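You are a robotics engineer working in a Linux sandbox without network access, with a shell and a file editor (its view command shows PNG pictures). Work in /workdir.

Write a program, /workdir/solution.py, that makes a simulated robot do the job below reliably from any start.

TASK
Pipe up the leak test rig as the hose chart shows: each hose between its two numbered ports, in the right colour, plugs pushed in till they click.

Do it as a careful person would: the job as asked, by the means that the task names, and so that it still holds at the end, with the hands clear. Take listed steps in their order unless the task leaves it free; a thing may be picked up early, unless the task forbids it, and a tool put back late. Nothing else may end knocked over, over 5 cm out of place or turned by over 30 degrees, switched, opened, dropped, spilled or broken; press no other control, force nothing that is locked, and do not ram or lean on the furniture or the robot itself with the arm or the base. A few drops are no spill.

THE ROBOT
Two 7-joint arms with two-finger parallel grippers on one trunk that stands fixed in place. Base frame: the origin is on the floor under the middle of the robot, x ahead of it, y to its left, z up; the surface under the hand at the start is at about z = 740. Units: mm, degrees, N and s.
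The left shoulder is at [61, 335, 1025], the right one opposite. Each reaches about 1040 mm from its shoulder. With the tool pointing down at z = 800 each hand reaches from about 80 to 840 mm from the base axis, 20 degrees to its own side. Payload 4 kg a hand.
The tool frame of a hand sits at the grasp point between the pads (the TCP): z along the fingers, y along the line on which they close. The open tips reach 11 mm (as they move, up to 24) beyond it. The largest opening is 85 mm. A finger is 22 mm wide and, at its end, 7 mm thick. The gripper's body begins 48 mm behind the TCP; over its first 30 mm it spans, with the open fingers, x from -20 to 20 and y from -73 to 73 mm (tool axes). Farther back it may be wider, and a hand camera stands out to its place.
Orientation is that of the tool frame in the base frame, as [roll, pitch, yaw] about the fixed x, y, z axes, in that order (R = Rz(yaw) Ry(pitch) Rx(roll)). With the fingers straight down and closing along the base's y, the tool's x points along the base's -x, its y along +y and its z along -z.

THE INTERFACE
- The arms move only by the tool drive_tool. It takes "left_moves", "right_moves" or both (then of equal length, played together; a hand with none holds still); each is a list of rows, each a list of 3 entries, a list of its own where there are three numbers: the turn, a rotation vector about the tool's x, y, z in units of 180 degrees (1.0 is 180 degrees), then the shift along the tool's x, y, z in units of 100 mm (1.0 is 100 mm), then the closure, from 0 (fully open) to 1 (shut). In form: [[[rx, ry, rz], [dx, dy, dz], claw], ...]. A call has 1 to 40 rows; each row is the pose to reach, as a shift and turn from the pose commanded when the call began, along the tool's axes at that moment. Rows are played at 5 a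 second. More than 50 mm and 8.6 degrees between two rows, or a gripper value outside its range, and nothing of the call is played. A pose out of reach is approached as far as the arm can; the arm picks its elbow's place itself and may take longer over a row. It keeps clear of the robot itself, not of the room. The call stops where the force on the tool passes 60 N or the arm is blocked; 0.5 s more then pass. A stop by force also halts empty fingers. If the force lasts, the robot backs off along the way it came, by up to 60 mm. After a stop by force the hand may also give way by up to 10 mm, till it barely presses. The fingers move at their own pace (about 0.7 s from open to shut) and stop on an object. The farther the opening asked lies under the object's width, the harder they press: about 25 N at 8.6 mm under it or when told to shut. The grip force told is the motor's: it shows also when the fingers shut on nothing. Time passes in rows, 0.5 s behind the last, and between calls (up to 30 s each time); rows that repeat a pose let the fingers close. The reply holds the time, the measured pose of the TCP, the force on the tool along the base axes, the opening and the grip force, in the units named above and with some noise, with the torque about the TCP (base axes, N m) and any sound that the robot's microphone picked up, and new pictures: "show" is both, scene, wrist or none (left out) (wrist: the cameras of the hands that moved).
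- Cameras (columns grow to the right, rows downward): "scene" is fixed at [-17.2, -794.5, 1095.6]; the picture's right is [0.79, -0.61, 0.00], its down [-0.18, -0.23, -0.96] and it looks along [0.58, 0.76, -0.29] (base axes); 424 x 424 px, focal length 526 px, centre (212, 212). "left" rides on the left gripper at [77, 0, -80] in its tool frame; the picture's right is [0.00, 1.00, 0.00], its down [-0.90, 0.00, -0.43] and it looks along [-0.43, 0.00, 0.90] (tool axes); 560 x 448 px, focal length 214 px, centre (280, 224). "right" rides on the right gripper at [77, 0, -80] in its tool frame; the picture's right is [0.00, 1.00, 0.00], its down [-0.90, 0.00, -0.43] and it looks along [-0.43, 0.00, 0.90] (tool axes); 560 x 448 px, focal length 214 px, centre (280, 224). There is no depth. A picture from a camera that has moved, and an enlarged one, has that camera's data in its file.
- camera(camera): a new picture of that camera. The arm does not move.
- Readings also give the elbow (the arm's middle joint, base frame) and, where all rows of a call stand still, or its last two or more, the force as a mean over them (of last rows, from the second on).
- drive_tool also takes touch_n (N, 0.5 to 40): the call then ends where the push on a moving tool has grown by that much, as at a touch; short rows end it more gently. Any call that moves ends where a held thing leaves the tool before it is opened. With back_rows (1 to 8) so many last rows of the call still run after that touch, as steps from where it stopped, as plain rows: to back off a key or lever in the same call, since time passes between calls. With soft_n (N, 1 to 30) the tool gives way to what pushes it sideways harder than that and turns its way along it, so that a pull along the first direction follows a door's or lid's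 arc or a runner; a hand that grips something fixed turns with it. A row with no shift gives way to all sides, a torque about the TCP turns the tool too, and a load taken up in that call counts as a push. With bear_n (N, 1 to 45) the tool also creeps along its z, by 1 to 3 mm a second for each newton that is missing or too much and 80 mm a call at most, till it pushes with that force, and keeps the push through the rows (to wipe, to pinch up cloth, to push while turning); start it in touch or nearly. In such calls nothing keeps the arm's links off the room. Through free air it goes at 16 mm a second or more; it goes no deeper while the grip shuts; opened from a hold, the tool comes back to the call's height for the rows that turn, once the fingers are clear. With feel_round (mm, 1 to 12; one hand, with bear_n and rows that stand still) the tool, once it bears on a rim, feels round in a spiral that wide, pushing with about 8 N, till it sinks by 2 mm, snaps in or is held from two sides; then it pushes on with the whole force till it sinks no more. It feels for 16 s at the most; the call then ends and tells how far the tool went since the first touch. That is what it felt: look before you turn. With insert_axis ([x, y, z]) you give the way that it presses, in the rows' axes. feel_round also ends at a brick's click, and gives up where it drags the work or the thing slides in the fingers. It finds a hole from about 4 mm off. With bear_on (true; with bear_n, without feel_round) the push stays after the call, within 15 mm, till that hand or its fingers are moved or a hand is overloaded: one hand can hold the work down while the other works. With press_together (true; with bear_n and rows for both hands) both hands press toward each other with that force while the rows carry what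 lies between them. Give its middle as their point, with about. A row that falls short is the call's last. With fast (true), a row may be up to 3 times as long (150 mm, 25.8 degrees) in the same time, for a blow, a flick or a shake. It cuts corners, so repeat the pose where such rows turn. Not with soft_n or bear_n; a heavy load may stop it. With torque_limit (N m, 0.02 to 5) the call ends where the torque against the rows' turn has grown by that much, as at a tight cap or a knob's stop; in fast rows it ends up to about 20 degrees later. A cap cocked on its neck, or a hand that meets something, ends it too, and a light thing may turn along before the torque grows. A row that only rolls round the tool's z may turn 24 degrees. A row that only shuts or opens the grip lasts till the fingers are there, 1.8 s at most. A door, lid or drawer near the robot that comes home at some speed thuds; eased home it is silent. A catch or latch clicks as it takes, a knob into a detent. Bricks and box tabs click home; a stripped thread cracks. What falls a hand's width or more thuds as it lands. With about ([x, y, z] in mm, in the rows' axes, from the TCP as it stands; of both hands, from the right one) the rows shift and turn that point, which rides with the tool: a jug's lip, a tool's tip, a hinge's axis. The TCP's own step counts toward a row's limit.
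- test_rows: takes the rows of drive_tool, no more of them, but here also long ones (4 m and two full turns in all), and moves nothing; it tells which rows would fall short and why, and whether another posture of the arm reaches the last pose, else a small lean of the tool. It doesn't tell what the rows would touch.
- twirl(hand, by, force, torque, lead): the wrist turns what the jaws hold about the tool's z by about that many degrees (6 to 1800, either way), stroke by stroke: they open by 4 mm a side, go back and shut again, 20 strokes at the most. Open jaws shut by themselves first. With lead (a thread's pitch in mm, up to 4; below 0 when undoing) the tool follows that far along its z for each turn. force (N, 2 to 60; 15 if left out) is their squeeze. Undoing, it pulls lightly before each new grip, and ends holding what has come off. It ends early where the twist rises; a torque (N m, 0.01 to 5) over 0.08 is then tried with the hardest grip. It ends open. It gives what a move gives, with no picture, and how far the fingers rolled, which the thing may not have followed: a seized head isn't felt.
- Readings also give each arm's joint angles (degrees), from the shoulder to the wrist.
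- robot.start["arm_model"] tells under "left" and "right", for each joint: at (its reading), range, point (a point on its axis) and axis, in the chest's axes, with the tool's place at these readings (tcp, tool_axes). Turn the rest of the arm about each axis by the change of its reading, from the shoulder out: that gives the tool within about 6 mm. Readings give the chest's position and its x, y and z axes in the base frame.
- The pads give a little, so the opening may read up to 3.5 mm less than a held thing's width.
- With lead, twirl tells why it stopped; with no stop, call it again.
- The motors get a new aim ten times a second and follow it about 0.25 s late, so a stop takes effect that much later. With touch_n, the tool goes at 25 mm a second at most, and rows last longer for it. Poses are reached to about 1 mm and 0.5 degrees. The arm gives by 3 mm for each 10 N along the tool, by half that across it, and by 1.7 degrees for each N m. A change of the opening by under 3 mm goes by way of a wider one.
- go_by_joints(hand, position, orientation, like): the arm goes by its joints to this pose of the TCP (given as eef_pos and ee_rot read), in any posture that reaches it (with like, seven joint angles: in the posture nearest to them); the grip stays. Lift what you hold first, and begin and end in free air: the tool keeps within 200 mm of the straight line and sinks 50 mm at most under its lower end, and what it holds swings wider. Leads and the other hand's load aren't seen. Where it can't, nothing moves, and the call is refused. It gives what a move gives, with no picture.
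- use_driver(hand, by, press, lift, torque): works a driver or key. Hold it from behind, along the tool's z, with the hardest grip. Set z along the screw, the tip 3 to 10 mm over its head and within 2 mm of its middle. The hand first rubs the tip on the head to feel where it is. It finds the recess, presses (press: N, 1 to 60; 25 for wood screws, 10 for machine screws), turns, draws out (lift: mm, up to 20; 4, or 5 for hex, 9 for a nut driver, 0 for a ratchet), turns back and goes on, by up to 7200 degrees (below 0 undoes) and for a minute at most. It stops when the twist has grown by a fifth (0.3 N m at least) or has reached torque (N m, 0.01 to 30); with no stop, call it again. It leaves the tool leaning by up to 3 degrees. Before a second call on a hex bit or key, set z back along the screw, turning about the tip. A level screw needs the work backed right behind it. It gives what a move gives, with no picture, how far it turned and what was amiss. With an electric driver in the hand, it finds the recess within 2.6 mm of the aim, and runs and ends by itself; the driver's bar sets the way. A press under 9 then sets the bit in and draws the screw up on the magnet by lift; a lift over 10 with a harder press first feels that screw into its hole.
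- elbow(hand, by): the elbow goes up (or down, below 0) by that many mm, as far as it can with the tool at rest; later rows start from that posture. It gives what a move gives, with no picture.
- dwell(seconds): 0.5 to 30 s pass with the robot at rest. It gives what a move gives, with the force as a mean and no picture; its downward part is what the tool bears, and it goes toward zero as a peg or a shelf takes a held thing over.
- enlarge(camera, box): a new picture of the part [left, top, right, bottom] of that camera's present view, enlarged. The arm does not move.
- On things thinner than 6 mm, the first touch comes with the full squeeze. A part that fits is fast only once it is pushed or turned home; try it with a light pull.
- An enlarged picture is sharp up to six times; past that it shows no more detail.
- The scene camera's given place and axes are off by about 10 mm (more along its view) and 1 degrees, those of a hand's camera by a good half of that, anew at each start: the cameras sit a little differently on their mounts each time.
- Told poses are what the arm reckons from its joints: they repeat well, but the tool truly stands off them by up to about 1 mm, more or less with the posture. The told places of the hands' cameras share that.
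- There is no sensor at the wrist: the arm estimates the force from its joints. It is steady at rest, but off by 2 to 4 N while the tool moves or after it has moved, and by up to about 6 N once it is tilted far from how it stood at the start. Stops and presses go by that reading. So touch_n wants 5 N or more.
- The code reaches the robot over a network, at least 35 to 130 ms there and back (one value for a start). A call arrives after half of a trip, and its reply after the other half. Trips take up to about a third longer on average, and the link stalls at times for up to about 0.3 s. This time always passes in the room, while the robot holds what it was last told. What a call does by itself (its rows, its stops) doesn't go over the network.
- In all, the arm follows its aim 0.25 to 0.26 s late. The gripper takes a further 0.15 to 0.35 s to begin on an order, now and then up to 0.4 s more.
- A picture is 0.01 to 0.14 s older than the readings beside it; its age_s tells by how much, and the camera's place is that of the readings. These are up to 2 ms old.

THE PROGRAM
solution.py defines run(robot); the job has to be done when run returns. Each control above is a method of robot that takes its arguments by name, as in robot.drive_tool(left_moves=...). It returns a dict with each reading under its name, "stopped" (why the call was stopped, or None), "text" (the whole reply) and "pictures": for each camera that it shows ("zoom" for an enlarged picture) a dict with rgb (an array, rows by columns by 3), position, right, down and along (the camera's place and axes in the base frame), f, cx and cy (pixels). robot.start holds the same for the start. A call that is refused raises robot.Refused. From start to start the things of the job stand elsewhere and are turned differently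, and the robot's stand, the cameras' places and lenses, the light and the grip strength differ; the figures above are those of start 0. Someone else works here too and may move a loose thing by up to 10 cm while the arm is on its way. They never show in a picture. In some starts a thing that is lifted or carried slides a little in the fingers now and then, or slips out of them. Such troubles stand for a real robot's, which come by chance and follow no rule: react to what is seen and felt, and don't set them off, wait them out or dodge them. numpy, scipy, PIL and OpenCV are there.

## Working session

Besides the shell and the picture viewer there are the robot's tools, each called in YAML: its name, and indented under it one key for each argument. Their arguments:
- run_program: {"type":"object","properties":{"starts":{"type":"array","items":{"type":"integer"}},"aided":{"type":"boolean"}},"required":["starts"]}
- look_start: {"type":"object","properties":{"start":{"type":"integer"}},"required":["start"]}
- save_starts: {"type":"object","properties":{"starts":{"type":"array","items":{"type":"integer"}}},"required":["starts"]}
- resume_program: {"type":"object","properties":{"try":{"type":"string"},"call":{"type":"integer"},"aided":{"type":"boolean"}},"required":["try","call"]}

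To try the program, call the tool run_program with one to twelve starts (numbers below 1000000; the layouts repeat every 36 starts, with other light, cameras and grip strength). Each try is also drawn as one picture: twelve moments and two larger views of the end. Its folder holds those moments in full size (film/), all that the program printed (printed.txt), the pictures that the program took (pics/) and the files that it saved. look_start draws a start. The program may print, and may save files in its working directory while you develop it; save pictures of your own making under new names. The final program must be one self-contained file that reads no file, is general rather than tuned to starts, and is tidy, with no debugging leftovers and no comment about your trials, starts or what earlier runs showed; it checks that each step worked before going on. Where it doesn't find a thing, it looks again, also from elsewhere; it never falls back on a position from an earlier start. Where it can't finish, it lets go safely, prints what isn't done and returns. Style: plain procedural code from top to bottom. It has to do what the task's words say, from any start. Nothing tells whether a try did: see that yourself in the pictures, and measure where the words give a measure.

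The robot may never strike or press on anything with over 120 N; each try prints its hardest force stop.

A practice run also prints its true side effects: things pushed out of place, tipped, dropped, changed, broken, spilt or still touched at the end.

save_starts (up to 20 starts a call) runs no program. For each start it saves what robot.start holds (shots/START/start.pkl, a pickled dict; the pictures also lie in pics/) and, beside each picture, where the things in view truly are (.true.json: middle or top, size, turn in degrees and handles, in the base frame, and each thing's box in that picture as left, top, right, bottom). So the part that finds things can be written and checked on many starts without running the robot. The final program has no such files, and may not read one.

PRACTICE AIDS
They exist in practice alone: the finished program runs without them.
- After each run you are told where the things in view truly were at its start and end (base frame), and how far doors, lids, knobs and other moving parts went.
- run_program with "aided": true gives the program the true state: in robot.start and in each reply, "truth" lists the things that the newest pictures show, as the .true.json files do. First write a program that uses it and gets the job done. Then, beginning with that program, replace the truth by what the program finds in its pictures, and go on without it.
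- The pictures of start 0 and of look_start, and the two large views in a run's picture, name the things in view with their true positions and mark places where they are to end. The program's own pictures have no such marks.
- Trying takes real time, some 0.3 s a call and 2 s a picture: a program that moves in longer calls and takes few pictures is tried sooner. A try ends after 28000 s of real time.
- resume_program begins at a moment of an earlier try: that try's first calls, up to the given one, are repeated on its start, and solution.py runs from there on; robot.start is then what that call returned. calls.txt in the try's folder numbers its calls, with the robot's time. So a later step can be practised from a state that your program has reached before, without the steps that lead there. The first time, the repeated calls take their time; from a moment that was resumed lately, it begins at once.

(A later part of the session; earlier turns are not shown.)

```bash
cd /workdir && cat src/00_head.py src/10_motion.py src/20_camera.py src/30_rig.py
```

```text
"""Pipe up the leak test rig as its hose chart shows."""
import contextlib
import itertools

import cv2
import numpy as np
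from scipy import ndimage
from scipy.optimize import least_squares
from scipy.spatial import cKDTree
from scipy.spatial.transform import Rotation

HANDS = ("left", "right")
SIDE = {"left": 1, "right": -1}
OTHER = {"left": "right", "right": "left"}
SHOULDER = {hand: np.array([61.0, 335.0 * SIDE[hand], 1025.0]) for hand in HANDS}
EASY_POSTURE = [-5, 25, -40, 82, 20, 84, 145]   # joint angles that leave either arm room to work
COLOURS = ("red", "blue", "yellow")
UP = np.array([0.0, 0.0, 1.0])

TABLE = 740.0         # height of the bench top
EDGE = 336.0          # from the rig's face to the bench's front edge
PORTS = 16
PORT_HEIGHT = 31.0    # of the ports' axes over the bench
RING = 8.5            # outer radius of a port's brass ring
HOLE = 3.5            # radius of a port's hole

BODY = 16.0           # from a plug's middle to either end of its hexagonal body
CORNER = 8.25         # from a plug's axis to the edges of its body
NOSE = 14.0           # length of the metal nose in front of the body
CONE = 8.0            # length of the black cone behind the body
HOSE_RADIUS = 3.0
HOSE_LENGTH = 343.0   # from cone to cone

TIPS = 24.3           # how far the nearly shut fingers reach beyond the TCP
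LEAN = 15.0           # of the hand towards the hose, for reach and a view of the port
LOOP_DEPTH = 175.0    # a fitted hose covers what lies nearer to the rig than this

READINGS = {}                                     # the newest readings of the robot
OPENING = {hand: 85.0 for hand in HANDS}          # the opening last asked of each hand
ERRORS = {hand: np.zeros(13) for hand in HANDS}   # of the joints (degrees), the camera's place (mm) and its turn
MISSED = []                                       # places where a grip came to nothing
CLICKED = set()                                   # the ports whose plugs were heard to click
RIG = {}                                          # ports, and the axes 'ahead' and 'left'


class Unfinished(Exception):
    """The job cannot be carried on."""


def unit(v):
    return v / np.linalg.norm(v, axis=-1, keepdims=True)


def heading(v):
    return np.degrees(np.arctan2(v[1], v[0]))


def level(yaw):
    return np.array([np.cos(np.radians(yaw)), np.sin(np.radians(yaw)), 0.0])


def turn(vector):
    """Rotation matrix of a rotation vector in degrees."""
    return cv2.Rodrigues(np.radians(vector))[0]


def angle_between(a, b):
    return np.degrees(Rotation.from_matrix(a.T @ b).magnitude())


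def at_height(place, height):
    return np.array([place[0], place[1], TABLE + height])


# ---------------------------------------------------------------- moving

def attitude(yaw=0.0, lean=0.0, roll=0.0):
    """Tool axes of a hand that points down, with its tips swung towards yaw by lean."""
    swing = Rotation.from_euler("xyz", [roll, -lean, yaw], degrees=True).as_matrix()
    return swing @ np.diag([-1.0, 1.0, -1.0])


def joint_lines(hand):
    """The line on which each joint of an arm now turns: its direction and its moment about the origin."""
    model = READINGS["arm_model"][hand]
    place, axes, lines = np.array(READINGS["chest position"]), np.array(READINGS["chest axes"]).T, []
    for point, axis, angle in zip(np.array(model["point"]), np.array(model["axis"]),
                                  np.subtract(READINGS[hand + "_joint angles"], model["at"])):
        lines.append([*axes @ axis, *np.cross(place + axes @ point, axes @ axis)])
        place, axes = place + axes @ (point - turn(angle * axis) @ point), axes @ turn(angle * axis)
    return np.array(lines)


def trued(pose, lines, errors):
    """A pose that an arm has reckoned from its joints, set right for the errors of their readings."""
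    twist = errors[:7] @ lines
    swing = turn(twist[:3])
    return swing @ pose[0] + np.radians(twist[3:]), swing @ pose[1]


def tool_pose(hand):
    axes = Rotation.from_euler("xyz", READINGS[hand + "_ee_rot"], degrees=True).as_matrix()
    return trued((READINGS[hand + "_eef_pos"], axes), joint_lines(hand), ERRORS[hand])


def row_count(start, goal, step):
    return int(np.ceil(max(np.linalg.norm(goal[0] - start[0]) / step,
                           angle_between(start[1], goal[1]) / 8.2, 0.01)))


def rows_through(hand, path, counts):
    """Rows that lead from the present pose through the poses of path, counts[i] to each."""
    origin, frame = last = tool_pose(hand)
    claw = float(np.clip(1 - OPENING[hand] / 85, 0, 1))
    rows = []
    for pose, count in zip(path, counts):
        swing = Rotation.from_matrix(last[1].T @ pose[1]).as_rotvec(degrees=True)
        for part in np.arange(1, count + 1) / count:
            place = last[0] + part * (pose[0] - last[0])
            spin = Rotation.from_matrix(frame.T @ last[1] @ turn(part * swing)).as_rotvec()
            rows.append([(spin / np.pi).tolist(), (frame.T @ (place - origin) / 100).tolist(), claw])
        last = pose
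    return rows


def eased(rows):
    """The rows averaged over a second, which is about one swing of a hanging hose."""
    values = np.array([[0] * 6] * 2 + [row[0] + row[1] for row in rows + rows[-1:] * 2])
    values = ndimage.uniform_filter1d(values, 5, axis=0, mode="nearest")
    return [[row[:3], row[3:], rows[0][2]] for row in values.tolist()]


def has_arrived(hand, pose):
    place, axes = tool_pose(hand)
    return np.linalg.norm(place - pose[0]) < 8 and angle_between(axes, pose[1]) < 2.5


def move_hands(robot, paths, step=48.0, rest=0, ease=False, **options):
    """Move each hand through the poses of its path, together. True if all arrive."""
    legs = [zip([tool_pose(hand)] + path, path) for hand, path in paths.items()]
    counts = [max(row_count(*leg, step) for leg in together) for together in zip(*legs)]
    moves = {}
    for hand, path in paths.items():
        rows = rows_through(hand, path, counts)
        moves[hand + "_moves"] = ((eased(rows[:36]) if ease else rows[:36]) + rows[:36][-1:] * rest)[:40]
    READINGS.update(robot.drive_tool(**moves, **options))
    if sum(counts) > 36 and not READINGS["stopped"]:
        passed = np.sum(np.cumsum(counts) <= 36)
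        return move_hands(robot, {hand: path[passed:] for hand, path in paths.items()}, step, rest, ease, **options)
    return not READINGS["stopped"] and all(has_arrived(hand, path[-1]) for hand, path in paths.items())


def move(robot, hand, *poses, **options):
    return move_hands(robot, {hand: list(poses)}, **options)


def is_wound(hand):
    return np.abs(np.subtract(READINGS[hand + "_joint angles"], EASY_POSTURE)).max() > 95


def unwind(robot, hand, pose):
    """Go to a pose in free air by the joints, into the posture nearest to the easy one."""
    angles = Rotation.from_matrix(pose[1]).as_euler("xyz", degrees=True)
    with contextlib.suppress(robot.Refused):
        READINGS.update(robot.go_by_joints(hand=hand, position=pose[0].tolist(), orientation=angles.tolist(),
                                           like=EASY_POSTURE))


def set_opening(robot, hand, opening):
    """Open or shut the fingers where the hand is; gives the opening that results."""
    OPENING[hand] = opening
    move(robot, hand, tool_pose(hand))
    return READINGS[hand + "_grip_width"]


# ---------------------------------------------------------------- cameras

def bench_grey(view):
    """The colour that the bare bench has in a picture."""
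    pixels = view["rgb"][:240:2, ::2].reshape(-1, 3)
    if RIG:
        back, left = np.mgrid[40:320:7, -420:480:7, 0:1][:2]
        spots = project(view, on_bench(back, left, 0)).reshape(-1, 2)
        spots = spots[np.all((spots > 0) & (spots < [559, 255]), axis=1)].astype(int)
        if len(spots) > 50:
            pixels = view["rgb"][spots[:, 1], spots[:, 0]]
    plain = (np.ptp(pixels, axis=1) < 0.27 * pixels.max(1)) & (pixels.mean(1) > 55)
    return np.median(pixels[plain] if plain.any() else pixels, axis=0) + 0.5


def make_view(hand, picture, grey=None):
    """A picture with its camera's data, its colours scaled so that the bench is 1, 1, 1."""
    left, _, right = np.linalg.svd(np.array([picture[key] for key in ("right", "down", "along")]).T)
    view = {"hand": hand, "rgb": np.array(picture["rgb"], np.float32), "lines": joint_lines(hand),
            "told": (np.array(picture["position"], float), left @ right), "f": picture["f"],
            "centre": np.array([picture["cx"], picture["cy"]]) - 0.5}
    view["grey"] = bench_grey(view) if grey is None else grey
    view["rgb"] /= view["grey"]
    return view


def look(robot, hand):
    return make_view(hand, robot.camera(camera=hand)["pictures"][hand])


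def look_closely(robot, hand, middle, zoom, grey=None):
    """An enlarged picture round the given pixel of the hand's camera."""
    half = np.array([280.0, 224.0]) / zoom
    middle = np.clip(middle, half, [560, 448] - half)
    box = [int(round(side)) for side in (*(middle - half), *(middle + half))]
    return make_view(hand, robot.enlarge(camera=hand, box=box)["pictures"]["zoom"], grey)


def camera_pose(view, errors=None):
    errors = ERRORS[view["hand"]] if errors is None else errors
    place, axes = trued(view["told"], view["lines"], errors)
    return place + axes @ errors[7:10], axes @ turn(errors[10:])


def project(view, points, errors=None):
    place, axes = camera_pose(view, errors)
    local = (points - place) @ axes
    return local[..., :2] / np.maximum(local[..., 2:], 1.0) * view["f"] + view["centre"]


def meet_plane(view, pixels, point, normal):
    """Where the rays of the pixels meet a plane."""
    place, axes = camera_pose(view)
    flat = (pixels - view["centre"]) / view["f"]
    rays = flat @ axes[:, :2].T + axes[:, 2]
    return place + rays * (((point - place) @ normal) / (rays @ normal))[..., None]


def sample(image, pixels):
    """The image's values at an array of pixels; 0 outside."""
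    grid = pixels.astype(np.float32).reshape(-1, pixels.shape[-2], 2)
    values = cv2.remap(image, grid, None, cv2.INTER_LINEAR)
    return values.reshape(pixels.shape[:-1] + image.shape[2:])


def tint(rgb, colour):
    """How much a pixel has of a hose's colour: about 1 on the hose and 0 on grey."""
    r, g, b = rgb[..., 0], rgb[..., 1], rgb[..., 2]
    if colour == "red":
        return (r - g - np.maximum(g - b, 0)) / 0.8
    if colour == "blue":
        return np.minimum(b - r, 3 * (g - r))
    return np.minimum(r, 1.3 * g) - b - np.maximum(r - 1.4 * g, 0)


def purity(rgb, colour):
    """Like tint, but the same in light and in shade."""
    return tint(rgb, colour) / (rgb.max(-1) + 0.08)


def find_edges(view, pixels, normals, reach, inside):
    """Look along each normal for the step out of a region; inside(rgb) is 1 in it and 0 beyond.

    Gives the steps' distances from the pixels, and which of them were found."""
    steps = np.arange(-reach - 2.5, reach + 2.6, 0.5)
    rgb = sample(view["rgb"], pixels[:, None] + steps[:, None] * normals[:, None])
    rgb = ndimage.gaussian_filter1d(rgb, 1.2, axis=1)
    member = np.clip(inside(rgb), 0, 1)
    slope = np.linalg.norm(rgb[:, 2:] - rgb[:, :-2], axis=-1)[:, 3:-3]
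    drop = member[:, :-8] - member[:, 8:]
    steps = steps[4:-4]
    worth = slope * np.clip(drop, 0, 0.6) * np.exp(-0.5 * (steps / reach) ** 2)
    best = worth[:, 1:-1].argmax(1) + 1
    each = np.arange(len(best))
    before, peak, after = (slope[each, best + k] for k in (-1, 0, 1))
    shift = np.clip(0.5 * (after - before) / np.maximum(2 * peak - before - after, 1e-6), -1, 1)
    framed = np.all((pixels > reach + 3) & (pixels < np.array([556, 444]) - reach), axis=1)
    return steps[best] + 0.5 * shift, framed & (drop[each, best] > 0.25) & (peak > 0.02)


# ---------------------------------------------------------------- the rig

def brass(rgb):
    return (np.minimum(rgb[..., 0], 1.3 * rgb[..., 1]) - rgb[..., 2]) / (rgb.sum(-1) + 0.3) / 0.2


def ring_likeness(view, middle, left, half_width, half_height, step):
    """How much each point of an upright patch looks like a port; gives the points too."""
    reach = int(11 / step)
    across, high = (np.arange(-int(half / step) - reach, int(half / step) + reach + 1) * step
                    for half in (half_width, half_height))
    points = middle + across[None, :, None] * left + high[:, None, None] * UP
    rgb = sample(view["rgb"], project(view, points))
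    radius = np.hypot(*np.mgrid[-reach:reach + 1, -reach:reach + 1]) * step
    ring = cv2.GaussianBlur(((radius > HOLE) & (radius < RING)).astype(np.float32), (0, 0), 1 / step)
    yellow = brass(rgb)
    likeness = cv2.matchTemplate(yellow, ring, cv2.TM_CCOEFF_NORMED)
    contrast = cv2.matchTemplate(yellow, ring, cv2.TM_CCOEFF) / np.sum((ring - ring.mean()) ** 2)
    return likeness * np.clip(contrast / 0.3, 0, 1), points[reach:-reach, reach:-reach]


def spot_rings(view):
    """Rough places of all that looks like a port, taken to be at the ports' height."""
    height = (TABLE + PORT_HEIGHT) * UP
    found = []
    for x in np.arange(400.0, 950.0, 8.0):
        likeness, points = ring_likeness(view, height + [x, 0, 0], level(90), 650, 5, 1.0)
        peaks = (likeness > 0.6) & (likeness == ndimage.maximum_filter(likeness, 21))
        found += zip(likeness[peaks], meet_plane(view, project(view, points[peaks]), height, UP))
    rings = []
    for _, place in sorted(found, key=lambda ring: -ring[0]):
        if all(np.linalg.norm(place - other) > 25 for other in rings):
            rings.append(place)
    return np.array(rings).reshape(-1, 3)


def row_of_rings(rings):
    """The largest set of rings that lie in one row across the bench, from left to right."""
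    best = rings[:0]
    for a, b in itertools.combinations(rings, 2):
        along = unit(a - b)
        row = rings[np.abs((rings - a) @ np.cross(along, UP)) < 7]
        if abs(along[1]) > 0.8 and len(row) > len(best):
            best = row
    return best[np.argsort(-best[:, 1])]


def ring_pixel(view, port, left, search):
    """The pixel of the middle of the ring that is expected near port, or None."""
    likeness, points = ring_likeness(view, port, left, search, search, 0.5)
    if likeness.max() < 0.55:
        return None
    port = points.reshape(-1, 3)[likeness.argmax()]
    angles = np.radians(np.arange(0, 360, 10))[:, None]
    spokes = np.cos(angles) * left + np.sin(angles) * UP
    rim = project(view, port + RING * spokes)
    along = unit(np.roll(rim, 1, 0) - np.roll(rim, -1, 0))
    normals = along[:, ::-1] * [1, -1]
    normals *= np.sign(np.sum(normals * (rim - rim.mean(0)), axis=1))[:, None]
    offsets, seen = find_edges(view, rim, normals, max(1.5, np.ptp(rim[:, 0]) / 12), brass)
    if seen.sum() < 24:
        return None
    design = np.c_[normals, np.ones(len(rim))][seen]
    fit = least_squares(lambda x: design @ x - offsets[seen], np.zeros(3), loss="cauchy", f_scale=0.3)
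    return project(view, port) + fit.x[:2] if np.median(np.abs(fit.fun)) < 0.5 else None


def adjust(views, sightings, ports):
    """Fit the row of ports and the errors of the arms and their cameras to sightings (view, port, column, row)."""
    hands = sorted({view["hand"] for view in views})
    likely = np.tile([0.08] * 7 + [5, 5, 9, 0.7, 0.7, 0.7], len(hands))

    def parts_of(x):
        errors, (offset, slope, height), lanes, sway = np.split(x, np.cumsum([len(likely), 3, len(ports)]))
        row = np.c_[offset + slope / 100 * lanes, lanes, np.full(len(ports), height)]
        return dict(zip(hands, errors.reshape(-1, 13))), row, sway.reshape(-1, 3)

    def misfit(x):
        errors, row, sway = parts_of(x)
        gaps = [x[:len(likely)] / likely, sway.ravel() / 0.15, (row - ports).ravel() / 30]
        for index, view in enumerate(views):
            own = sightings[sightings[:, 0] == index]
            pixels = project(view, row[own[:, 1].astype(int)] + sway[index], errors[view["hand"]])
            gaps.append((pixels - own[:, 2:]).ravel() / 0.2)
        return np.concatenate(gaps)

    slope, offset = np.polyfit(ports[:, 1], ports[:, 0], 1)
    start = np.r_[np.ravel([ERRORS[hand] for hand in hands]), offset, 100 * slope, ports[:, 2].mean(), ports[:, 1],
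                  np.zeros(3 * len(views))]
    errors, row, _ = parts_of(least_squares(misfit, start, loss="soft_l1", f_scale=1.5, x_scale="jac", max_nfev=30).x)
    ERRORS.update(errors)
    return row


def sight_ports(views, ports, search):
    left = unit(ports[0] - ports[-1])
    sightings = []
    for (index, view), (number, port) in itertools.product(enumerate(views), enumerate(ports)):
        pixel = ring_pixel(view, port, left, search)
        if pixel is not None:
            sightings.append([index, number, *pixel])
    return np.array(sightings).reshape(-1, 4)


def refine_row(views, ports, stages):
    """Adjust the ports to the views in stages (how many views, how far off a ring is looked for).
    Gives those that two views or more bear out."""
    for count, search in stages:
        if len(ports) < 2:
            return ports
        sightings = sight_ports(views[:count], ports, search)
        ports = adjust(views[:count], sightings, ports)
    return ports[np.bincount(sightings[:, 1].astype(int), minlength=len(ports)) > 1]


def row_in(views, rows):
    """The whole row of ports. Each hand's row is first made true by its own views, the nearest to its first
    view first, since a camera that sits askew would else take one ring for the next."""
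    ports = np.concatenate([refine_row(views[k::2], row, ((2, 15), (3, 15), (99, 12), (99, 5)))
                            for k, row in enumerate(rows)])
    ports = ports[np.argsort(-ports[:, 1])]
    return refine_row(views, ports[np.diff(ports[:, 1], prepend=np.inf) < -20], ((99, 7), (99, 3)))


def look_with_both(robot, places, axes):
    move_hands(robot, {hand: [(place, axes)] for hand, place in zip(HANDS, places)}, rest=1)
    return [look(robot, hand) for hand in HANDS]


def look_round(robot, middle):
    """Views of the rig from many sides, by the left and the right hand in turn."""
    def places(offset):
        return np.array([middle + offset + SIDE[hand] * 200 * level(90) for hand in HANDS])

    halfway = (places([-90, 0, 100]) + [tool_pose(hand)[0] for hand in HANDS]) / 2
    views = look_with_both(robot, halfway, attitude(0, 38))
    for *offset, yaw, lean, roll in ((-90, 0, 100, 0, 40, 0), (-90, -55, 95, 26, 34, 0), (-85, -45, 95, 0, 32, 18),
                                     (-60, 0, 115, 0, 12, 0), (-85, 45, 95, 0, 32, -18),
                                     (-90, 55, 95, -26, 34, 0), (-60, 0, 70, 0, 30, 0),
                                     (-110, 130, 170, 0, 10, 0), (-200, 0, 150, 0, 5, 0), (-110, -130, 170, 0, 10, 0)):
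        views += look_with_both(robot, places(offset), attitude(yaw, lean, roll))
    return views


def measure_rig(robot):
    """Find the ports, and learn how the hands' cameras sit by seeing them from many sides."""
    for x, y, z, lean in ((470, 0, 940, 38), (500, 70, 970, 32), (440, -70, 960, 38), (420, 30, 1000, 25)):
        ERRORS.update({hand: np.zeros(13) for hand in HANDS})
        views = look_with_both(robot, [np.array([x, y + SIDE[hand] * 160.0, z]) for hand in HANDS], attitude(0, lean))
        rows = [row_of_rings(spot_rings(view)) for view in views]
        if min(len(row) for row in rows) < 6:
            continue
        ports = row_in(views + look_round(robot, (rows[0][0] + rows[1][-1]) / 2), rows)
        if len(ports) == PORTS and np.ptp(np.diff(ports[:, 1])) < 15:
            left = unit(ports[0] - ports[-1])
            RIG.update(ports=ports, left=left, ahead=np.cross(left, UP), middle=ports.mean(0) * [1, 1, 0])
            return
    raise Unfinished("the rig's %d ports were not found" % PORTS)


def on_bench(back, left, height):
    """The point so far back from the rig's face, left of its middle and over the bench."""
    return RIG["middle"] - back * RIG["ahead"] + left * RIG["left"] + (TABLE + height) * UP


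def bench_place(points):
    """How far points are back from the rig's face, left of its middle and over the bench."""
    offsets = points - on_bench(0, 0, 0)
    return -offsets @ RIG["ahead"], offsets @ RIG["left"], offsets @ UP
```

```bash
cd /workdir && cat src/40_chart.py src/50_survey.py src/52_plugs.py src/54_hoses.py src/56_scene.py
```

```text
# ---------------------------------------------------------------- the chart

def flat_card(view):
    """The largest white card in the view, upright and square on, with its paper at 1, 1, 1."""
    light = cv2.GaussianBlur(view["rgb"][..., 0], (0, 0), 1.0)
    paper = light > 0.72 * np.percentile(light, 92)
    paper = ndimage.binary_opening(ndimage.binary_fill_holes(paper), np.ones((15, 15)))
    outlines = cv2.findContours(paper.astype(np.uint8), cv2.RETR_EXTERNAL, cv2.CHAIN_APPROX_NONE)[0]
    if not outlines:
        return None
    outline = max(outlines, key=cv2.contourArea)
    corners = cv2.approxPolyN(outline, 4, ensure_convex=True).reshape(-1, 2).astype(np.float32)
    if len(corners) != 4:
        return None
    places = meet_plane(view, corners, on_bench(-150, 0, 0), RIG["ahead"])
    places -= places.mean(0)
    order = np.argsort(np.arctan2(places[:, 2], places @ RIG["left"]))
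    frame = np.float32([[800, 600], [0, 600], [0, 0], [800, 0]])
    card = cv2.warpPerspective(view["rgb"], cv2.getPerspectiveTransform(corners[order], frame), (800, 600))
    return card / np.percentile(card.reshape(-1, 3), 75, axis=0)


def chart_lines(card):
    """For each line that hangs from the row of ports: its colour, its column and the row of its end."""
    lines = []
    for colour in COLOURS:
        ink = tint(card, colour)
        ink = ink > 0.4 * np.percentile(ink, 99)
        ink &= ~ndimage.binary_dilation(ndimage.binary_opening(ink, np.ones((16, 24))), iterations=30)
        strokes = ndimage.binary_opening(ndimage.binary_closing(ink, np.ones((14, 1))), np.ones((22, 1)))
        for rows, columns in ndimage.find_objects(ndimage.label(strokes)[0]):
            lines.append((colour, (columns.start + columns.stop) // 2, rows.start, rows.stop, ink))
    top = np.median([line[2] for line in lines] or [0])
    return sorted((line for line in lines if abs(line[2] - top) < 20), key=lambda line: line[1])


def chart_links(card):
    """The hoses that the card's diagram shows, as (colour, left port, right port); None if unclear."""
    lines = chart_lines(card)
    links = []
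    for (first, a), (second, b) in itertools.combinations(enumerate(lines), 2):
        if a[0] == b[0] and abs(a[3] - b[3]) < 14:
            bar = a[4][min(a[3], b[3]) - 10:max(a[3], b[3]) + 2, a[1]:b[1]]
            if bar.any(0).mean() > 0.7:
                links.append((a[0], first, second))
    return links if sorted(port for link in links for port in link[1:]) == list(range(PORTS)) else None


def read_chart(robot):
    for back, left, height, lean in ((130, 90, 350, 62), (110, 40, 330, 62), (150, 130, 330, 66),
                                     (90, 70, 370, 55)):
        move_hands(robot, {"left": [(on_bench(back, left, height), attitude(0, lean))],
                           "right": [(on_bench(200, -330, 300), attitude())]}, rest=1)
        view = look(robot, "left")
        for zoom in (1.8, 1.4):
            middle = project(view, on_bench(-150, 0, 230))
            card = flat_card(look_closely(robot, "left", middle, zoom, view["grey"]))
            links = None if card is None else chart_links(card)
            if links:
                return links
    raise Unfinished("the hose chart could not be read")


# ---------------------------------------------------------------- the space over the bench

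CELL = np.array([2.0, 2.0, 3.0])     # size of a voxel
GRID = (240, 520, 46)                # voxels ahead, to the left and up


def grid_corner():
    return on_bench(476, -500, -33)


def voxel_of(points):
    """Index of each point's voxel in a flattened volume; points outside go to the empty rim."""
    cells = np.rint((points - grid_corner()) / CELL).astype(int)
    return np.ravel_multi_index(np.moveaxis(cells, -1, 0), GRID, mode="clip")


def place_of(voxels):
    return np.stack(np.unravel_index(voxels, GRID), -1) * CELL + grid_corner()


def votes(view):
    """Each pixel's vote for red, blue, yellow and black along its ray, and the votes' weights."""
    rgb = view["rgb"]
    tints = np.stack([tint(rgb, colour) for colour in COLOURS], -1)
    strongest = np.clip(cv2.dilate(tints, np.ones((5, 5))), 0.4, 0.7)
    shown = np.clip((tints / strongest - 0.2) / 0.75, 0, 1)
    black = np.clip((0.9 - rgb.max(-1, keepdims=True)) / 0.4, 0, 1) * (1 - shown.max(-1, keepdims=True))
    shown = np.concatenate([shown, black], -1)
    weights = 1 - 0.8 * (shown.max(-1, keepdims=True) - shown)
    fingers = cv2.morphologyEx(black, cv2.MORPH_OPEN, np.ones((13, 13)))
    fingers[:250] = 0
    weights[cv2.dilate(fingers, np.ones((17, 17))) > 0.5] = 0
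    return np.log(0.1 + 0.9 * shown) * weights, weights


def carve(views):
    """For red, blue, yellow and black: how well all views agree that it fills each voxel."""
    total, weight = np.zeros((2, GRID[2], GRID[0], GRID[1], 4), np.float32)
    for view in views:
        place, axes = camera_pose(view)
        lens = np.array([[view["f"], 0, view["centre"][0]], [0, view["f"], view["centre"][1]], [0, 0, 1]])
        images = votes(view)
        for layer in range(1, GRID[2] - 1):
            plane = np.c_[[0, CELL[1], 0], [CELL[0], 0, 0], grid_corner() + layer * CELL[2] * UP - place]
            for volume, image in zip((total, weight), images):
                volume[layer] += cv2.warpPerspective(image, lens @ axes.T @ plane, (GRID[1], GRID[0]),
                                                     flags=cv2.INTER_LINEAR | cv2.WARP_INVERSE_MAP)
    agreed = np.exp(total / (weight + 1e-3)) * np.clip(weight - 0.8, 0, 1)
    agreed[:, [0, -1]] = agreed[:, :, [0, -1]] = 0
    return dict(zip(COLOURS + ("black",), np.ascontiguousarray(agreed.transpose(3, 1, 2, 0))))


# ---------------------------------------------------------------- plugs

def plug_axes(nose, up=UP):
    """Columns: along the nose, to the side, and up."""
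    side = unit(np.cross(up, nose))
    return np.array([nose, side, np.cross(nose, side)]).T


def plug_points(plug, along):
    """Points of a plug's axis, so far ahead of its middle."""
    return plug["middle"] + np.multiply.outer(along, plug["nose"])


def outline_of(view, plug, axes):
    """Points on the edge of a plug's coloured body as the view has it, in the plug's own axes,
    and the outward normals there in the picture."""
    middle, angles = plug["middle"], np.radians(np.arange(0, 360, 60) + plug.get("roll", 0))
    corners = np.array([[end, CORNER * np.sin(a), CORNER * np.cos(a)] for end in (-BODY, BODY) for a in angles])
    pixels = project(view, middle + corners @ axes.T)
    hull = cv2.convexHull(pixels.astype(np.float32), returnPoints=False).ravel()
    points, normals = [], []
    for a, b in zip(hull, np.roll(hull, -1)):
        if "roll" in plug:
            parts = np.array([0.9, 0.93, 0.96]) if a // 6 != b // 6 else np.linspace(0.15, 0.85, 7)
            parts = 1 - parts if a // 6 > b // 6 else parts
        else:
            parts = np.linspace(0.1, 0.9, 9) if a // 6 != b // 6 else np.array([0.3, 0.7])
        points += [corners[a] + part * (corners[b] - corners[a]) for part in parts]
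        normals += [unit(pixels[b] - pixels[a] + 1e-6)[::-1] * [1, -1]] * len(parts)
    points, normals = np.array(points), np.array(normals)
    eye = (camera_pose(view)[0] - middle) @ axes
    across = unit(np.cross([1, 0, 0], eye))
    clear = (points[:, 0] > -BODY + 0.1) | (np.abs(points @ across) > 5.5) | (eye[0] > -BODY)
    points, normals = points[clear], normals[clear]
    if eye[0] < -BODY - 10:
        arc = np.radians([-50, -25, 0, 25, 50])[:, None]
        spokes = np.cos(arc) * np.cross(across, [1, 0, 0]) + np.sin(arc) * across
        base, inner = ([-BODY, 0, 0] + radius * spokes for radius in (4.9, 3.9))
        ends = project(view, middle + np.array([base, inner - [0.5, 0, 0]]) @ axes.T)
        points, normals = np.r_[points, base], np.r_[normals, unit(ends[1] - ends[0])]
    return points, normals


def edge_sightings(view, plug, axes, reach):
    """Where the view shows the edges of a plug, within reach (mm) of where they are expected."""
    points, normals = outline_of(view, plug, axes)
    pixels = project(view, plug["middle"] + points @ axes.T)
    place, camera = camera_pose(view)
    scale = view["f"] / max((plug["middle"] - place) @ camera[:, 2], 1)
    core = sample(view["rgb"], project(view, plug_points(plug, np.arange(-12, 13, 3.0))))
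    full = max(np.percentile(purity(core, plug["colour"]), 70), 0.22)
    offsets, seen = find_edges(view, pixels, normals, max(1.5, reach * scale),
                               lambda rgb: purity(rgb, plug["colour"]) / full * 1.2)
    return view, points[seen], normals[seen], (pixels + offsets[:, None] * normals)[seen], len(points)


def fit_plug(views, plug, reaches=(3.0, 1.5), up=UP, doubt=(4, 4, 4, 1, 12, 12)):
    """Fit a plug's body to its edges in the views. The doubt about the first guess is given along,
    across and up in mm, and for roll, pitch and yaw in degrees. 'support' is the share of edges that fit."""
    first, frame = plug["middle"], plug_axes(plug["nose"], up)

    def pose(x):
        return first + frame @ x[:3], frame @ turn(x[3:])

    def misfit(x):
        middle, axes = pose(x)
        gaps = [np.sum((project(view, middle + points @ axes.T) - pixels) * normals, axis=1)
                / (0.25 + view["f"] / 4000) for view, points, normals, pixels, _ in sightings]
        return np.concatenate(gaps + [x / doubt])

    x = np.zeros(6)
    for reach in reaches:
        sightings = [edge_sightings(view, plug, pose(x)[1], reach) for view in views]
        fit = least_squares(misfit, x, loss="cauchy", f_scale=2.0, max_nfev=12)
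        x = fit.x
        plug = dict(plug, middle=pose(x)[0], nose=pose(x)[1][:, 0])
    expected = sum(sighting[4] for sighting in sightings)
    return dict(plug, support=np.sum(np.abs(fit.fun[:-6]) < 2.5) / max(expected, 1))


def views_of(views, point):
    """The views that show a point clear of the picture's edge and of the fingers."""
    return [view for view in views if np.all(np.abs(project(view, point) - [280, 132]) < [265, 120])]


def plug_likeness(volumes, colour, voxels, nose):
    """How much the voxels look like the middle of a plug with its cone and the start of its hose."""
    own, black = volumes[colour], volumes["black"]
    marks = [(own, 1 / 15, along, side) for along in (-13, -7, 0, 7, 13) for side in (-5, 0, 5)]
    marks += [(own, -0.4, -20, 0), (black, 0.2, -19, 0), (black, 0.2, -21, 0), (own, 0.15, -28, 0),
              (own, 0.15, -34, 0), (own, -0.15, 21, -3), (own, -0.15, 21, 3), (own, -0.1, -27, -8),
              (own, -0.1, -27, 8), (own, -0.1, 0, -11), (own, -0.1, 0, 11)]
    offsets = np.rint([[*mark[2:], 0] for mark in marks] @ plug_axes(nose).T / CELL) @ [GRID[1] * GRID[2], GRID[2], 1]
    return sum(weight * volume.take(voxels + int(offset), mode="clip")
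               for (volume, weight, _, _), offset in zip(marks, offsets))


def plug_guesses(volumes, colour):
    """Poses at which the voxels look like a plug; the likeliest first."""
    voxels = np.flatnonzero(ndimage.uniform_filter(volumes[colour], (4, 4, 1)) > 0.72)
    back, _, height = bench_place(place_of(voxels))
    possible = (back > 10) & (height > 5) & (height < 62)
    voxels, height = voxels[possible], height[possible]
    best, noses = np.zeros(len(voxels)), np.zeros((len(voxels), 3))
    for yaw, pitch in itertools.product(range(0, 360, 10), (0, -14, 14, -28, 28, -42, -56)):
        nose = level(yaw) * np.cos(np.radians(pitch)) + UP * np.sin(np.radians(pitch))
        score = plug_likeness(volumes, colour, voxels, nose) - abs(pitch) / 400 - height / 300
        noses[score > best] = nose
        best = np.maximum(best, score)
    order = np.argsort(-best)[:np.sum(best > 0.8)]
    return [{"colour": colour, "middle": middle, "nose": nose, "score": score}
            for middle, nose, score in zip(place_of(voxels[order]), noses[order], best[order])]


def overlap(plug, other):
    """Whether two plugs would take up the same room."""
    along = np.array([-20.0, -12, -4, 4, 12])
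    gaps = plug_points(plug, along)[:, None] - plug_points(other, along)
    return np.sum(np.linalg.norm(gaps * [1, 1, 0.6], axis=-1).min(1) < 9) >= 2


def loose_plugs(views, volumes, colour, seated, count):
    """Up to count plugs of a colour that lie about."""
    found, guesses = [], plug_guesses(volumes, colour)
    for other in seated:
        guesses = [guess for guess in guesses if not overlap(guess, other)]
    for _ in range(count + 3):
        if guesses:
            found.append(fit_plug(views_of(views, guesses[0]["middle"]), guesses[0]))
            guesses = [guess for guess in guesses[1:] if not overlap(guess, guesses[0])]
    plugs = []
    for plug in sorted(found, key=lambda plug: -plug["score"] - plug["support"]):
        if plug["score"] + plug["support"] > 1.55 and not any(overlap(plug, other) for other in plugs + seated):
            plugs.append(plug)
    return plugs[:count]


def plug_in_port(views, volumes, port):
    """The plug that sticks in a port, with how far it stands 'out' of its seat; or None."""
    middles = RIG["ports"][port] - np.multiply.outer(BODY + np.arange(0, NOSE, 2), RIG["ahead"])
    scores = np.array([plug_likeness(volumes, colour, voxel_of(middles), RIG["ahead"]) for colour in COLOURS])
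    colour, place = np.unravel_index(scores.argmax(), scores.shape)
    if scores.max() < 0.62:
        return None
    plug = {"colour": COLOURS[colour], "middle": middles[place], "nose": RIG["ahead"], "score": scores.max()}
    plug = fit_plug(views_of(views, plug["middle"]), plug, doubt=(4, 0.2, 0.15, 5, 1, 1))
    out = bench_place(plug["middle"])[0] - BODY
    return dict(plug, port=port, out=out) if plug["score"] + plug["support"] > 1.1 else None


# ---------------------------------------------------------------- hoses

STRIDE = 5.0    # between the points of a traced hose


def without_plugs(own, plugs):
    """The voxels of a colour with those of the plugs dimmed, so that no trace runs through them."""
    own = own.copy()
    body = np.mgrid[-BODY:BODY:1.5, -6:6.1:1.5, -6:6.1:1.5].reshape(3, -1).T
    for plug in plugs:
        own.put(voxel_of(plug["middle"] + body @ plug_axes(plug["nose"]).T), 0.3)
    return own


def traces(own, plug, length):
    """Likely courses of a plug's hose over a length: their points, last directions and costs."""
    bends = np.array([(a, b) for a in range(-24, 25, 8) for b in range(-24, 25, 8) if np.hypot(a, b) < 25
                      and (a == 0 or b == 0 or np.hypot(a, b) < 12 or abs(a) == abs(b))], float)
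    stiffness = 0.12 * np.sum(bends ** 2, axis=1) / 100
    paths = plug_points(plug, np.array([[-BODY - CONE]]))
    ways, costs = -plug["nose"][None], np.zeros(1)
    for _ in range(round(length / STRIDE)):
        side = unit(np.cross(ways, UP) + 1e-6)
        turned = unit(ways[:, None] + np.radians(bends) @ np.stack([side, np.cross(side, ways)], 1))
        ends = paths[:, -1:] + STRIDE * turned
        back, _, height = bench_place(ends - HOSE_RADIUS * UP)
        totals = (costs[:, None] + stiffness + 2 * (1 - own.take(voxel_of(ends)))
                  + np.abs(height) / 300 + 0.3 * ((height < -2) & (back < EDGE))).ravel()
        turned, ends = turned.reshape(-1, 3), ends.reshape(-1, 3)
        order = np.argsort(totals)[:4000]
        states = np.rint(np.c_[ends[order] / [3, 3, 5], turned[order] * 3]) @ 509.0 ** np.arange(6)[::-1]
        kept = order[np.sort(np.unique(states, return_index=True)[1])[:700]]
        paths = np.concatenate([paths[kept // len(bends)], ends[kept, None]], 1)
        ways, costs = turned[kept], totals[kept]
    return paths, ways, costs


def join(first, second):
    """The best whole hose that two plugs' half traces make: its cost and its points."""
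    gaps = second[0][None, :, -1] - first[0][:, None, -1]
    along = np.einsum("ijk,ik->ij", gaps, first[1])
    across = np.sum(gaps ** 2, axis=-1) - along ** 2
    misfit = across / 12 + along ** 2 / 50 + 12 * (1 + first[1] @ second[1].T)
    costs = first[2][:, None] + second[2] + np.minimum(misfit, 30)
    a, b = np.unravel_index(costs.argmin(), costs.shape)
    points = ndimage.gaussian_filter1d(np.r_[first[0][a], second[0][b, -2::-1]], 0.8, 0, mode="nearest")
    run = np.r_[0, np.cumsum(np.linalg.norm(np.diff(points, axis=0), axis=1))]
    even = np.linspace(0, run[-1], len(points))
    return costs[a, b], np.array([np.interp(even, run, values) for values in points.T]).T


def pairings(items):
    """All ways to take the items in pairs; of an odd number, one is left over."""
    if len(items) < 2:
        yield []
        return
    if len(items) % 2:
        yield from pairings(items[1:])
    for other in items[1:]:
        for rest in pairings([item for item in items[1:] if item != other]):
            yield [(items[0], other)] + rest


def trace_hoses(own, plugs, surcharge):
    """Pair the plugs of one colour by following their hoses; surcharge(a, b) adds what else is known.

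    Each hose has its plugs, its points, and the margin by which it beats other pairings.
    A plug that is left over makes a hose with one plug and half its points."""
    own = without_plugs(own, plugs)
    halves = [traces(own, plug, HOSE_LENGTH / 2) for plug in plugs]
    joined = {pair: join(halves[pair[0]], halves[pair[1]])
              for pair in itertools.combinations(range(len(plugs)), 2)}

    def cost_of(pairing):
        shared = sum(np.sum(cKDTree(joined[a][1]).query(joined[b][1])[0] < 3.5)
                     for a, b in itertools.combinations(pairing, 2))
        return 0.5 * shared + sum(joined[a, b][0] + surcharge(plugs[a], plugs[b]) for a, b in pairing)

    ranked = sorted((cost_of(pairing), pairing) for pairing in pairings(list(range(len(plugs)))))
    least, best = ranked[0]
    hoses = [{"colour": plugs[0]["colour"], "plugs": [plugs[k] for k in pair], "points": joined[pair][1],
              "margin": min([cost - least for cost, pairing in ranked if pair not in pairing] + [99])}
             for pair in best]
    return hoses + [{"colour": plug["colour"], "plugs": [plug], "points": halves[k][0][0], "margin": 0}
                    for k, plug in enumerate(plugs) if not any(k in pair for pair in best)]


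def covered_plug(views, volumes, plugs):
    """Of an odd number of plugs one lacks its mate, which may lie under another hose or against a plug.
    Gives that mate, in a list, if enough of it shows where the hose ends."""
    colour = plugs[0]["colour"]
    lone = trace_hoses(volumes[colour], plugs, lambda *pair: 0)[-1]["plugs"][0]
    volumes = {**volumes, colour: without_plugs(volumes[colour], plugs)}
    path = traces(volumes[colour], lone, HOSE_LENGTH - 10)[0][0]
    guesses = []
    for yaw, along, rise in itertools.product(range(-15, 16, 5), range(32, 53, 2), (0, -3, 3, -6, 6)):
        nose = level(heading(path[-1] - path[-4]) + yaw)
        middle = path[-1] + along * nose + rise * UP
        guesses.append({"colour": colour, "middle": middle, "nose": nose,
                        "score": plug_likeness(volumes, colour, voxel_of(middle), nose)})
    guess = max(guesses, key=lambda guess: guess["score"])
    plug = fit_plug(views_of(views, guess["middle"]), guess)
    return [plug] if plug["score"] + plug["support"] > 1.1 and not any(overlap(plug, other) for other in plugs) else []


# ---------------------------------------------------------------- the whole scene

def obstacles(volumes, plugs, hoses):
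    """Balls that fill all that lies on the bench: rows of x, y, z, radius."""
    box = np.r_[np.mgrid[-BODY:BODY + 1:4, -6.5:7:6.5, 0:8:7].reshape(3, -1).T,
                [[along, 0, 2] for along in (-23, -20, 19, 22, 25, 28)]]
    parts = [np.c_[plug["middle"] + box @ plug_axes(plug["nose"]).T, np.where(np.abs(box[:, 0]) > BODY, 2, 1)]
             for plug in plugs]
    for hose in hoses:
        points = np.r_[hose["points"], (hose["points"][1:] + hose["points"][:-1]) / 2]
        parts.append(np.c_[points, np.full(len(points), HOSE_RADIUS)])
    known = np.concatenate(parts + [np.zeros((1, 4))])
    filled = np.max([ndimage.uniform_filter(volumes[colour], (2, 2, 1)) for colour in COLOURS], axis=0)
    rest = place_of(np.flatnonzero(filled > 0.9))
    back, _, height = bench_place(rest)
    rest = rest[(back > 30) & (height > 2) & (height < 16)]
    rest = rest[cKDTree(known[:, :3] * [1, 1, 0.4]).query(rest * [1, 1, 0.4])[0] > 7]
    return np.r_[known, np.c_[rest, np.ones(len(rest))]]


def understand(views, links, before=None):
    """Plugs and hoses as the views show them. A loose plug that has lain still since the scene before
    is unlikely to belong to one that has been seated since."""
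    volumes = carve(views)
    seated = {port: plug for port in range(PORTS) for plug in [plug_in_port(views, volumes, port)] if plug}
    finished = [{a, b} for _, a, b in links if a in seated and b in seated]
    earlier = before["plugs"] if before else []

    def surcharge(first, second):
        ports = {plug["port"] for plug in (first, second) if "port" in plug}
        if any(ports & link for link in finished):
            return 0 if ports in finished else 10
        return 12 * (bool(ports) and first["still"] != second["still"])

    plugs, hoses = [], []
    for colour in COLOURS:
        own = [plug for plug in seated.values() if plug["colour"] == colour]
        count = 2 * sum(link[0] == colour for link in links) - len(own)
        own += loose_plugs(views, volumes, colour, own, max(count, 0))
        if len(own) % 2:
            own += covered_plug(views, volumes, own)
        for plug in own:
            plug["still"] = any(np.linalg.norm(plug["middle"] - old["middle"]) < 4 for old in earlier)
        plugs += own
        hoses += trace_hoses(volumes[colour], own, surcharge)
    return {"views": views, "seated": seated, "plugs": plugs, "hoses": hoses,
            "balls": obstacles(volumes, plugs, hoses)}


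def hover(robot, places):
    """Bring both hands to these places, pointing down; an arm that is wound up goes by its joints."""
    poses = {hand: (place, attitude(SIDE[hand] * max(SIDE[hand] * heading(place - SHOULDER[hand]), 0)))
             for hand, place in zip(HANDS, places)}
    move_hands(robot, {hand: [pose] for hand, pose in poses.items()})
    for hand, pose in poses.items():
        if not (has_arrived(hand, pose) or move(robot, hand, pose)) or is_wound(hand):
            unwind(robot, hand, pose)


def survey(robot, links, before, shift):
    """Look over the whole bench with both hands; shift moves the viewpoints sideways."""
    rows = [(300, 225, 0), (190, 235, 0), (75, 185, 10)]
    sides = [(350, -120), (120, -350)]
    if sum(bench_place(tool_pose(hand)[0])[1] for hand in HANDS) < 0:
        sides.reverse()
    hover(robot, [on_bench(300, left + shift, 225) for left in sides[0]])
    views = []
    for lefts, order in zip(sides, (rows, rows[::-1])):
        for back, height, lean in order:
            views += look_with_both(robot, [on_bench(back, left + shift, height) for left in lefts],
                                    attitude(0, lean))
    return understand(views, links, before)
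```

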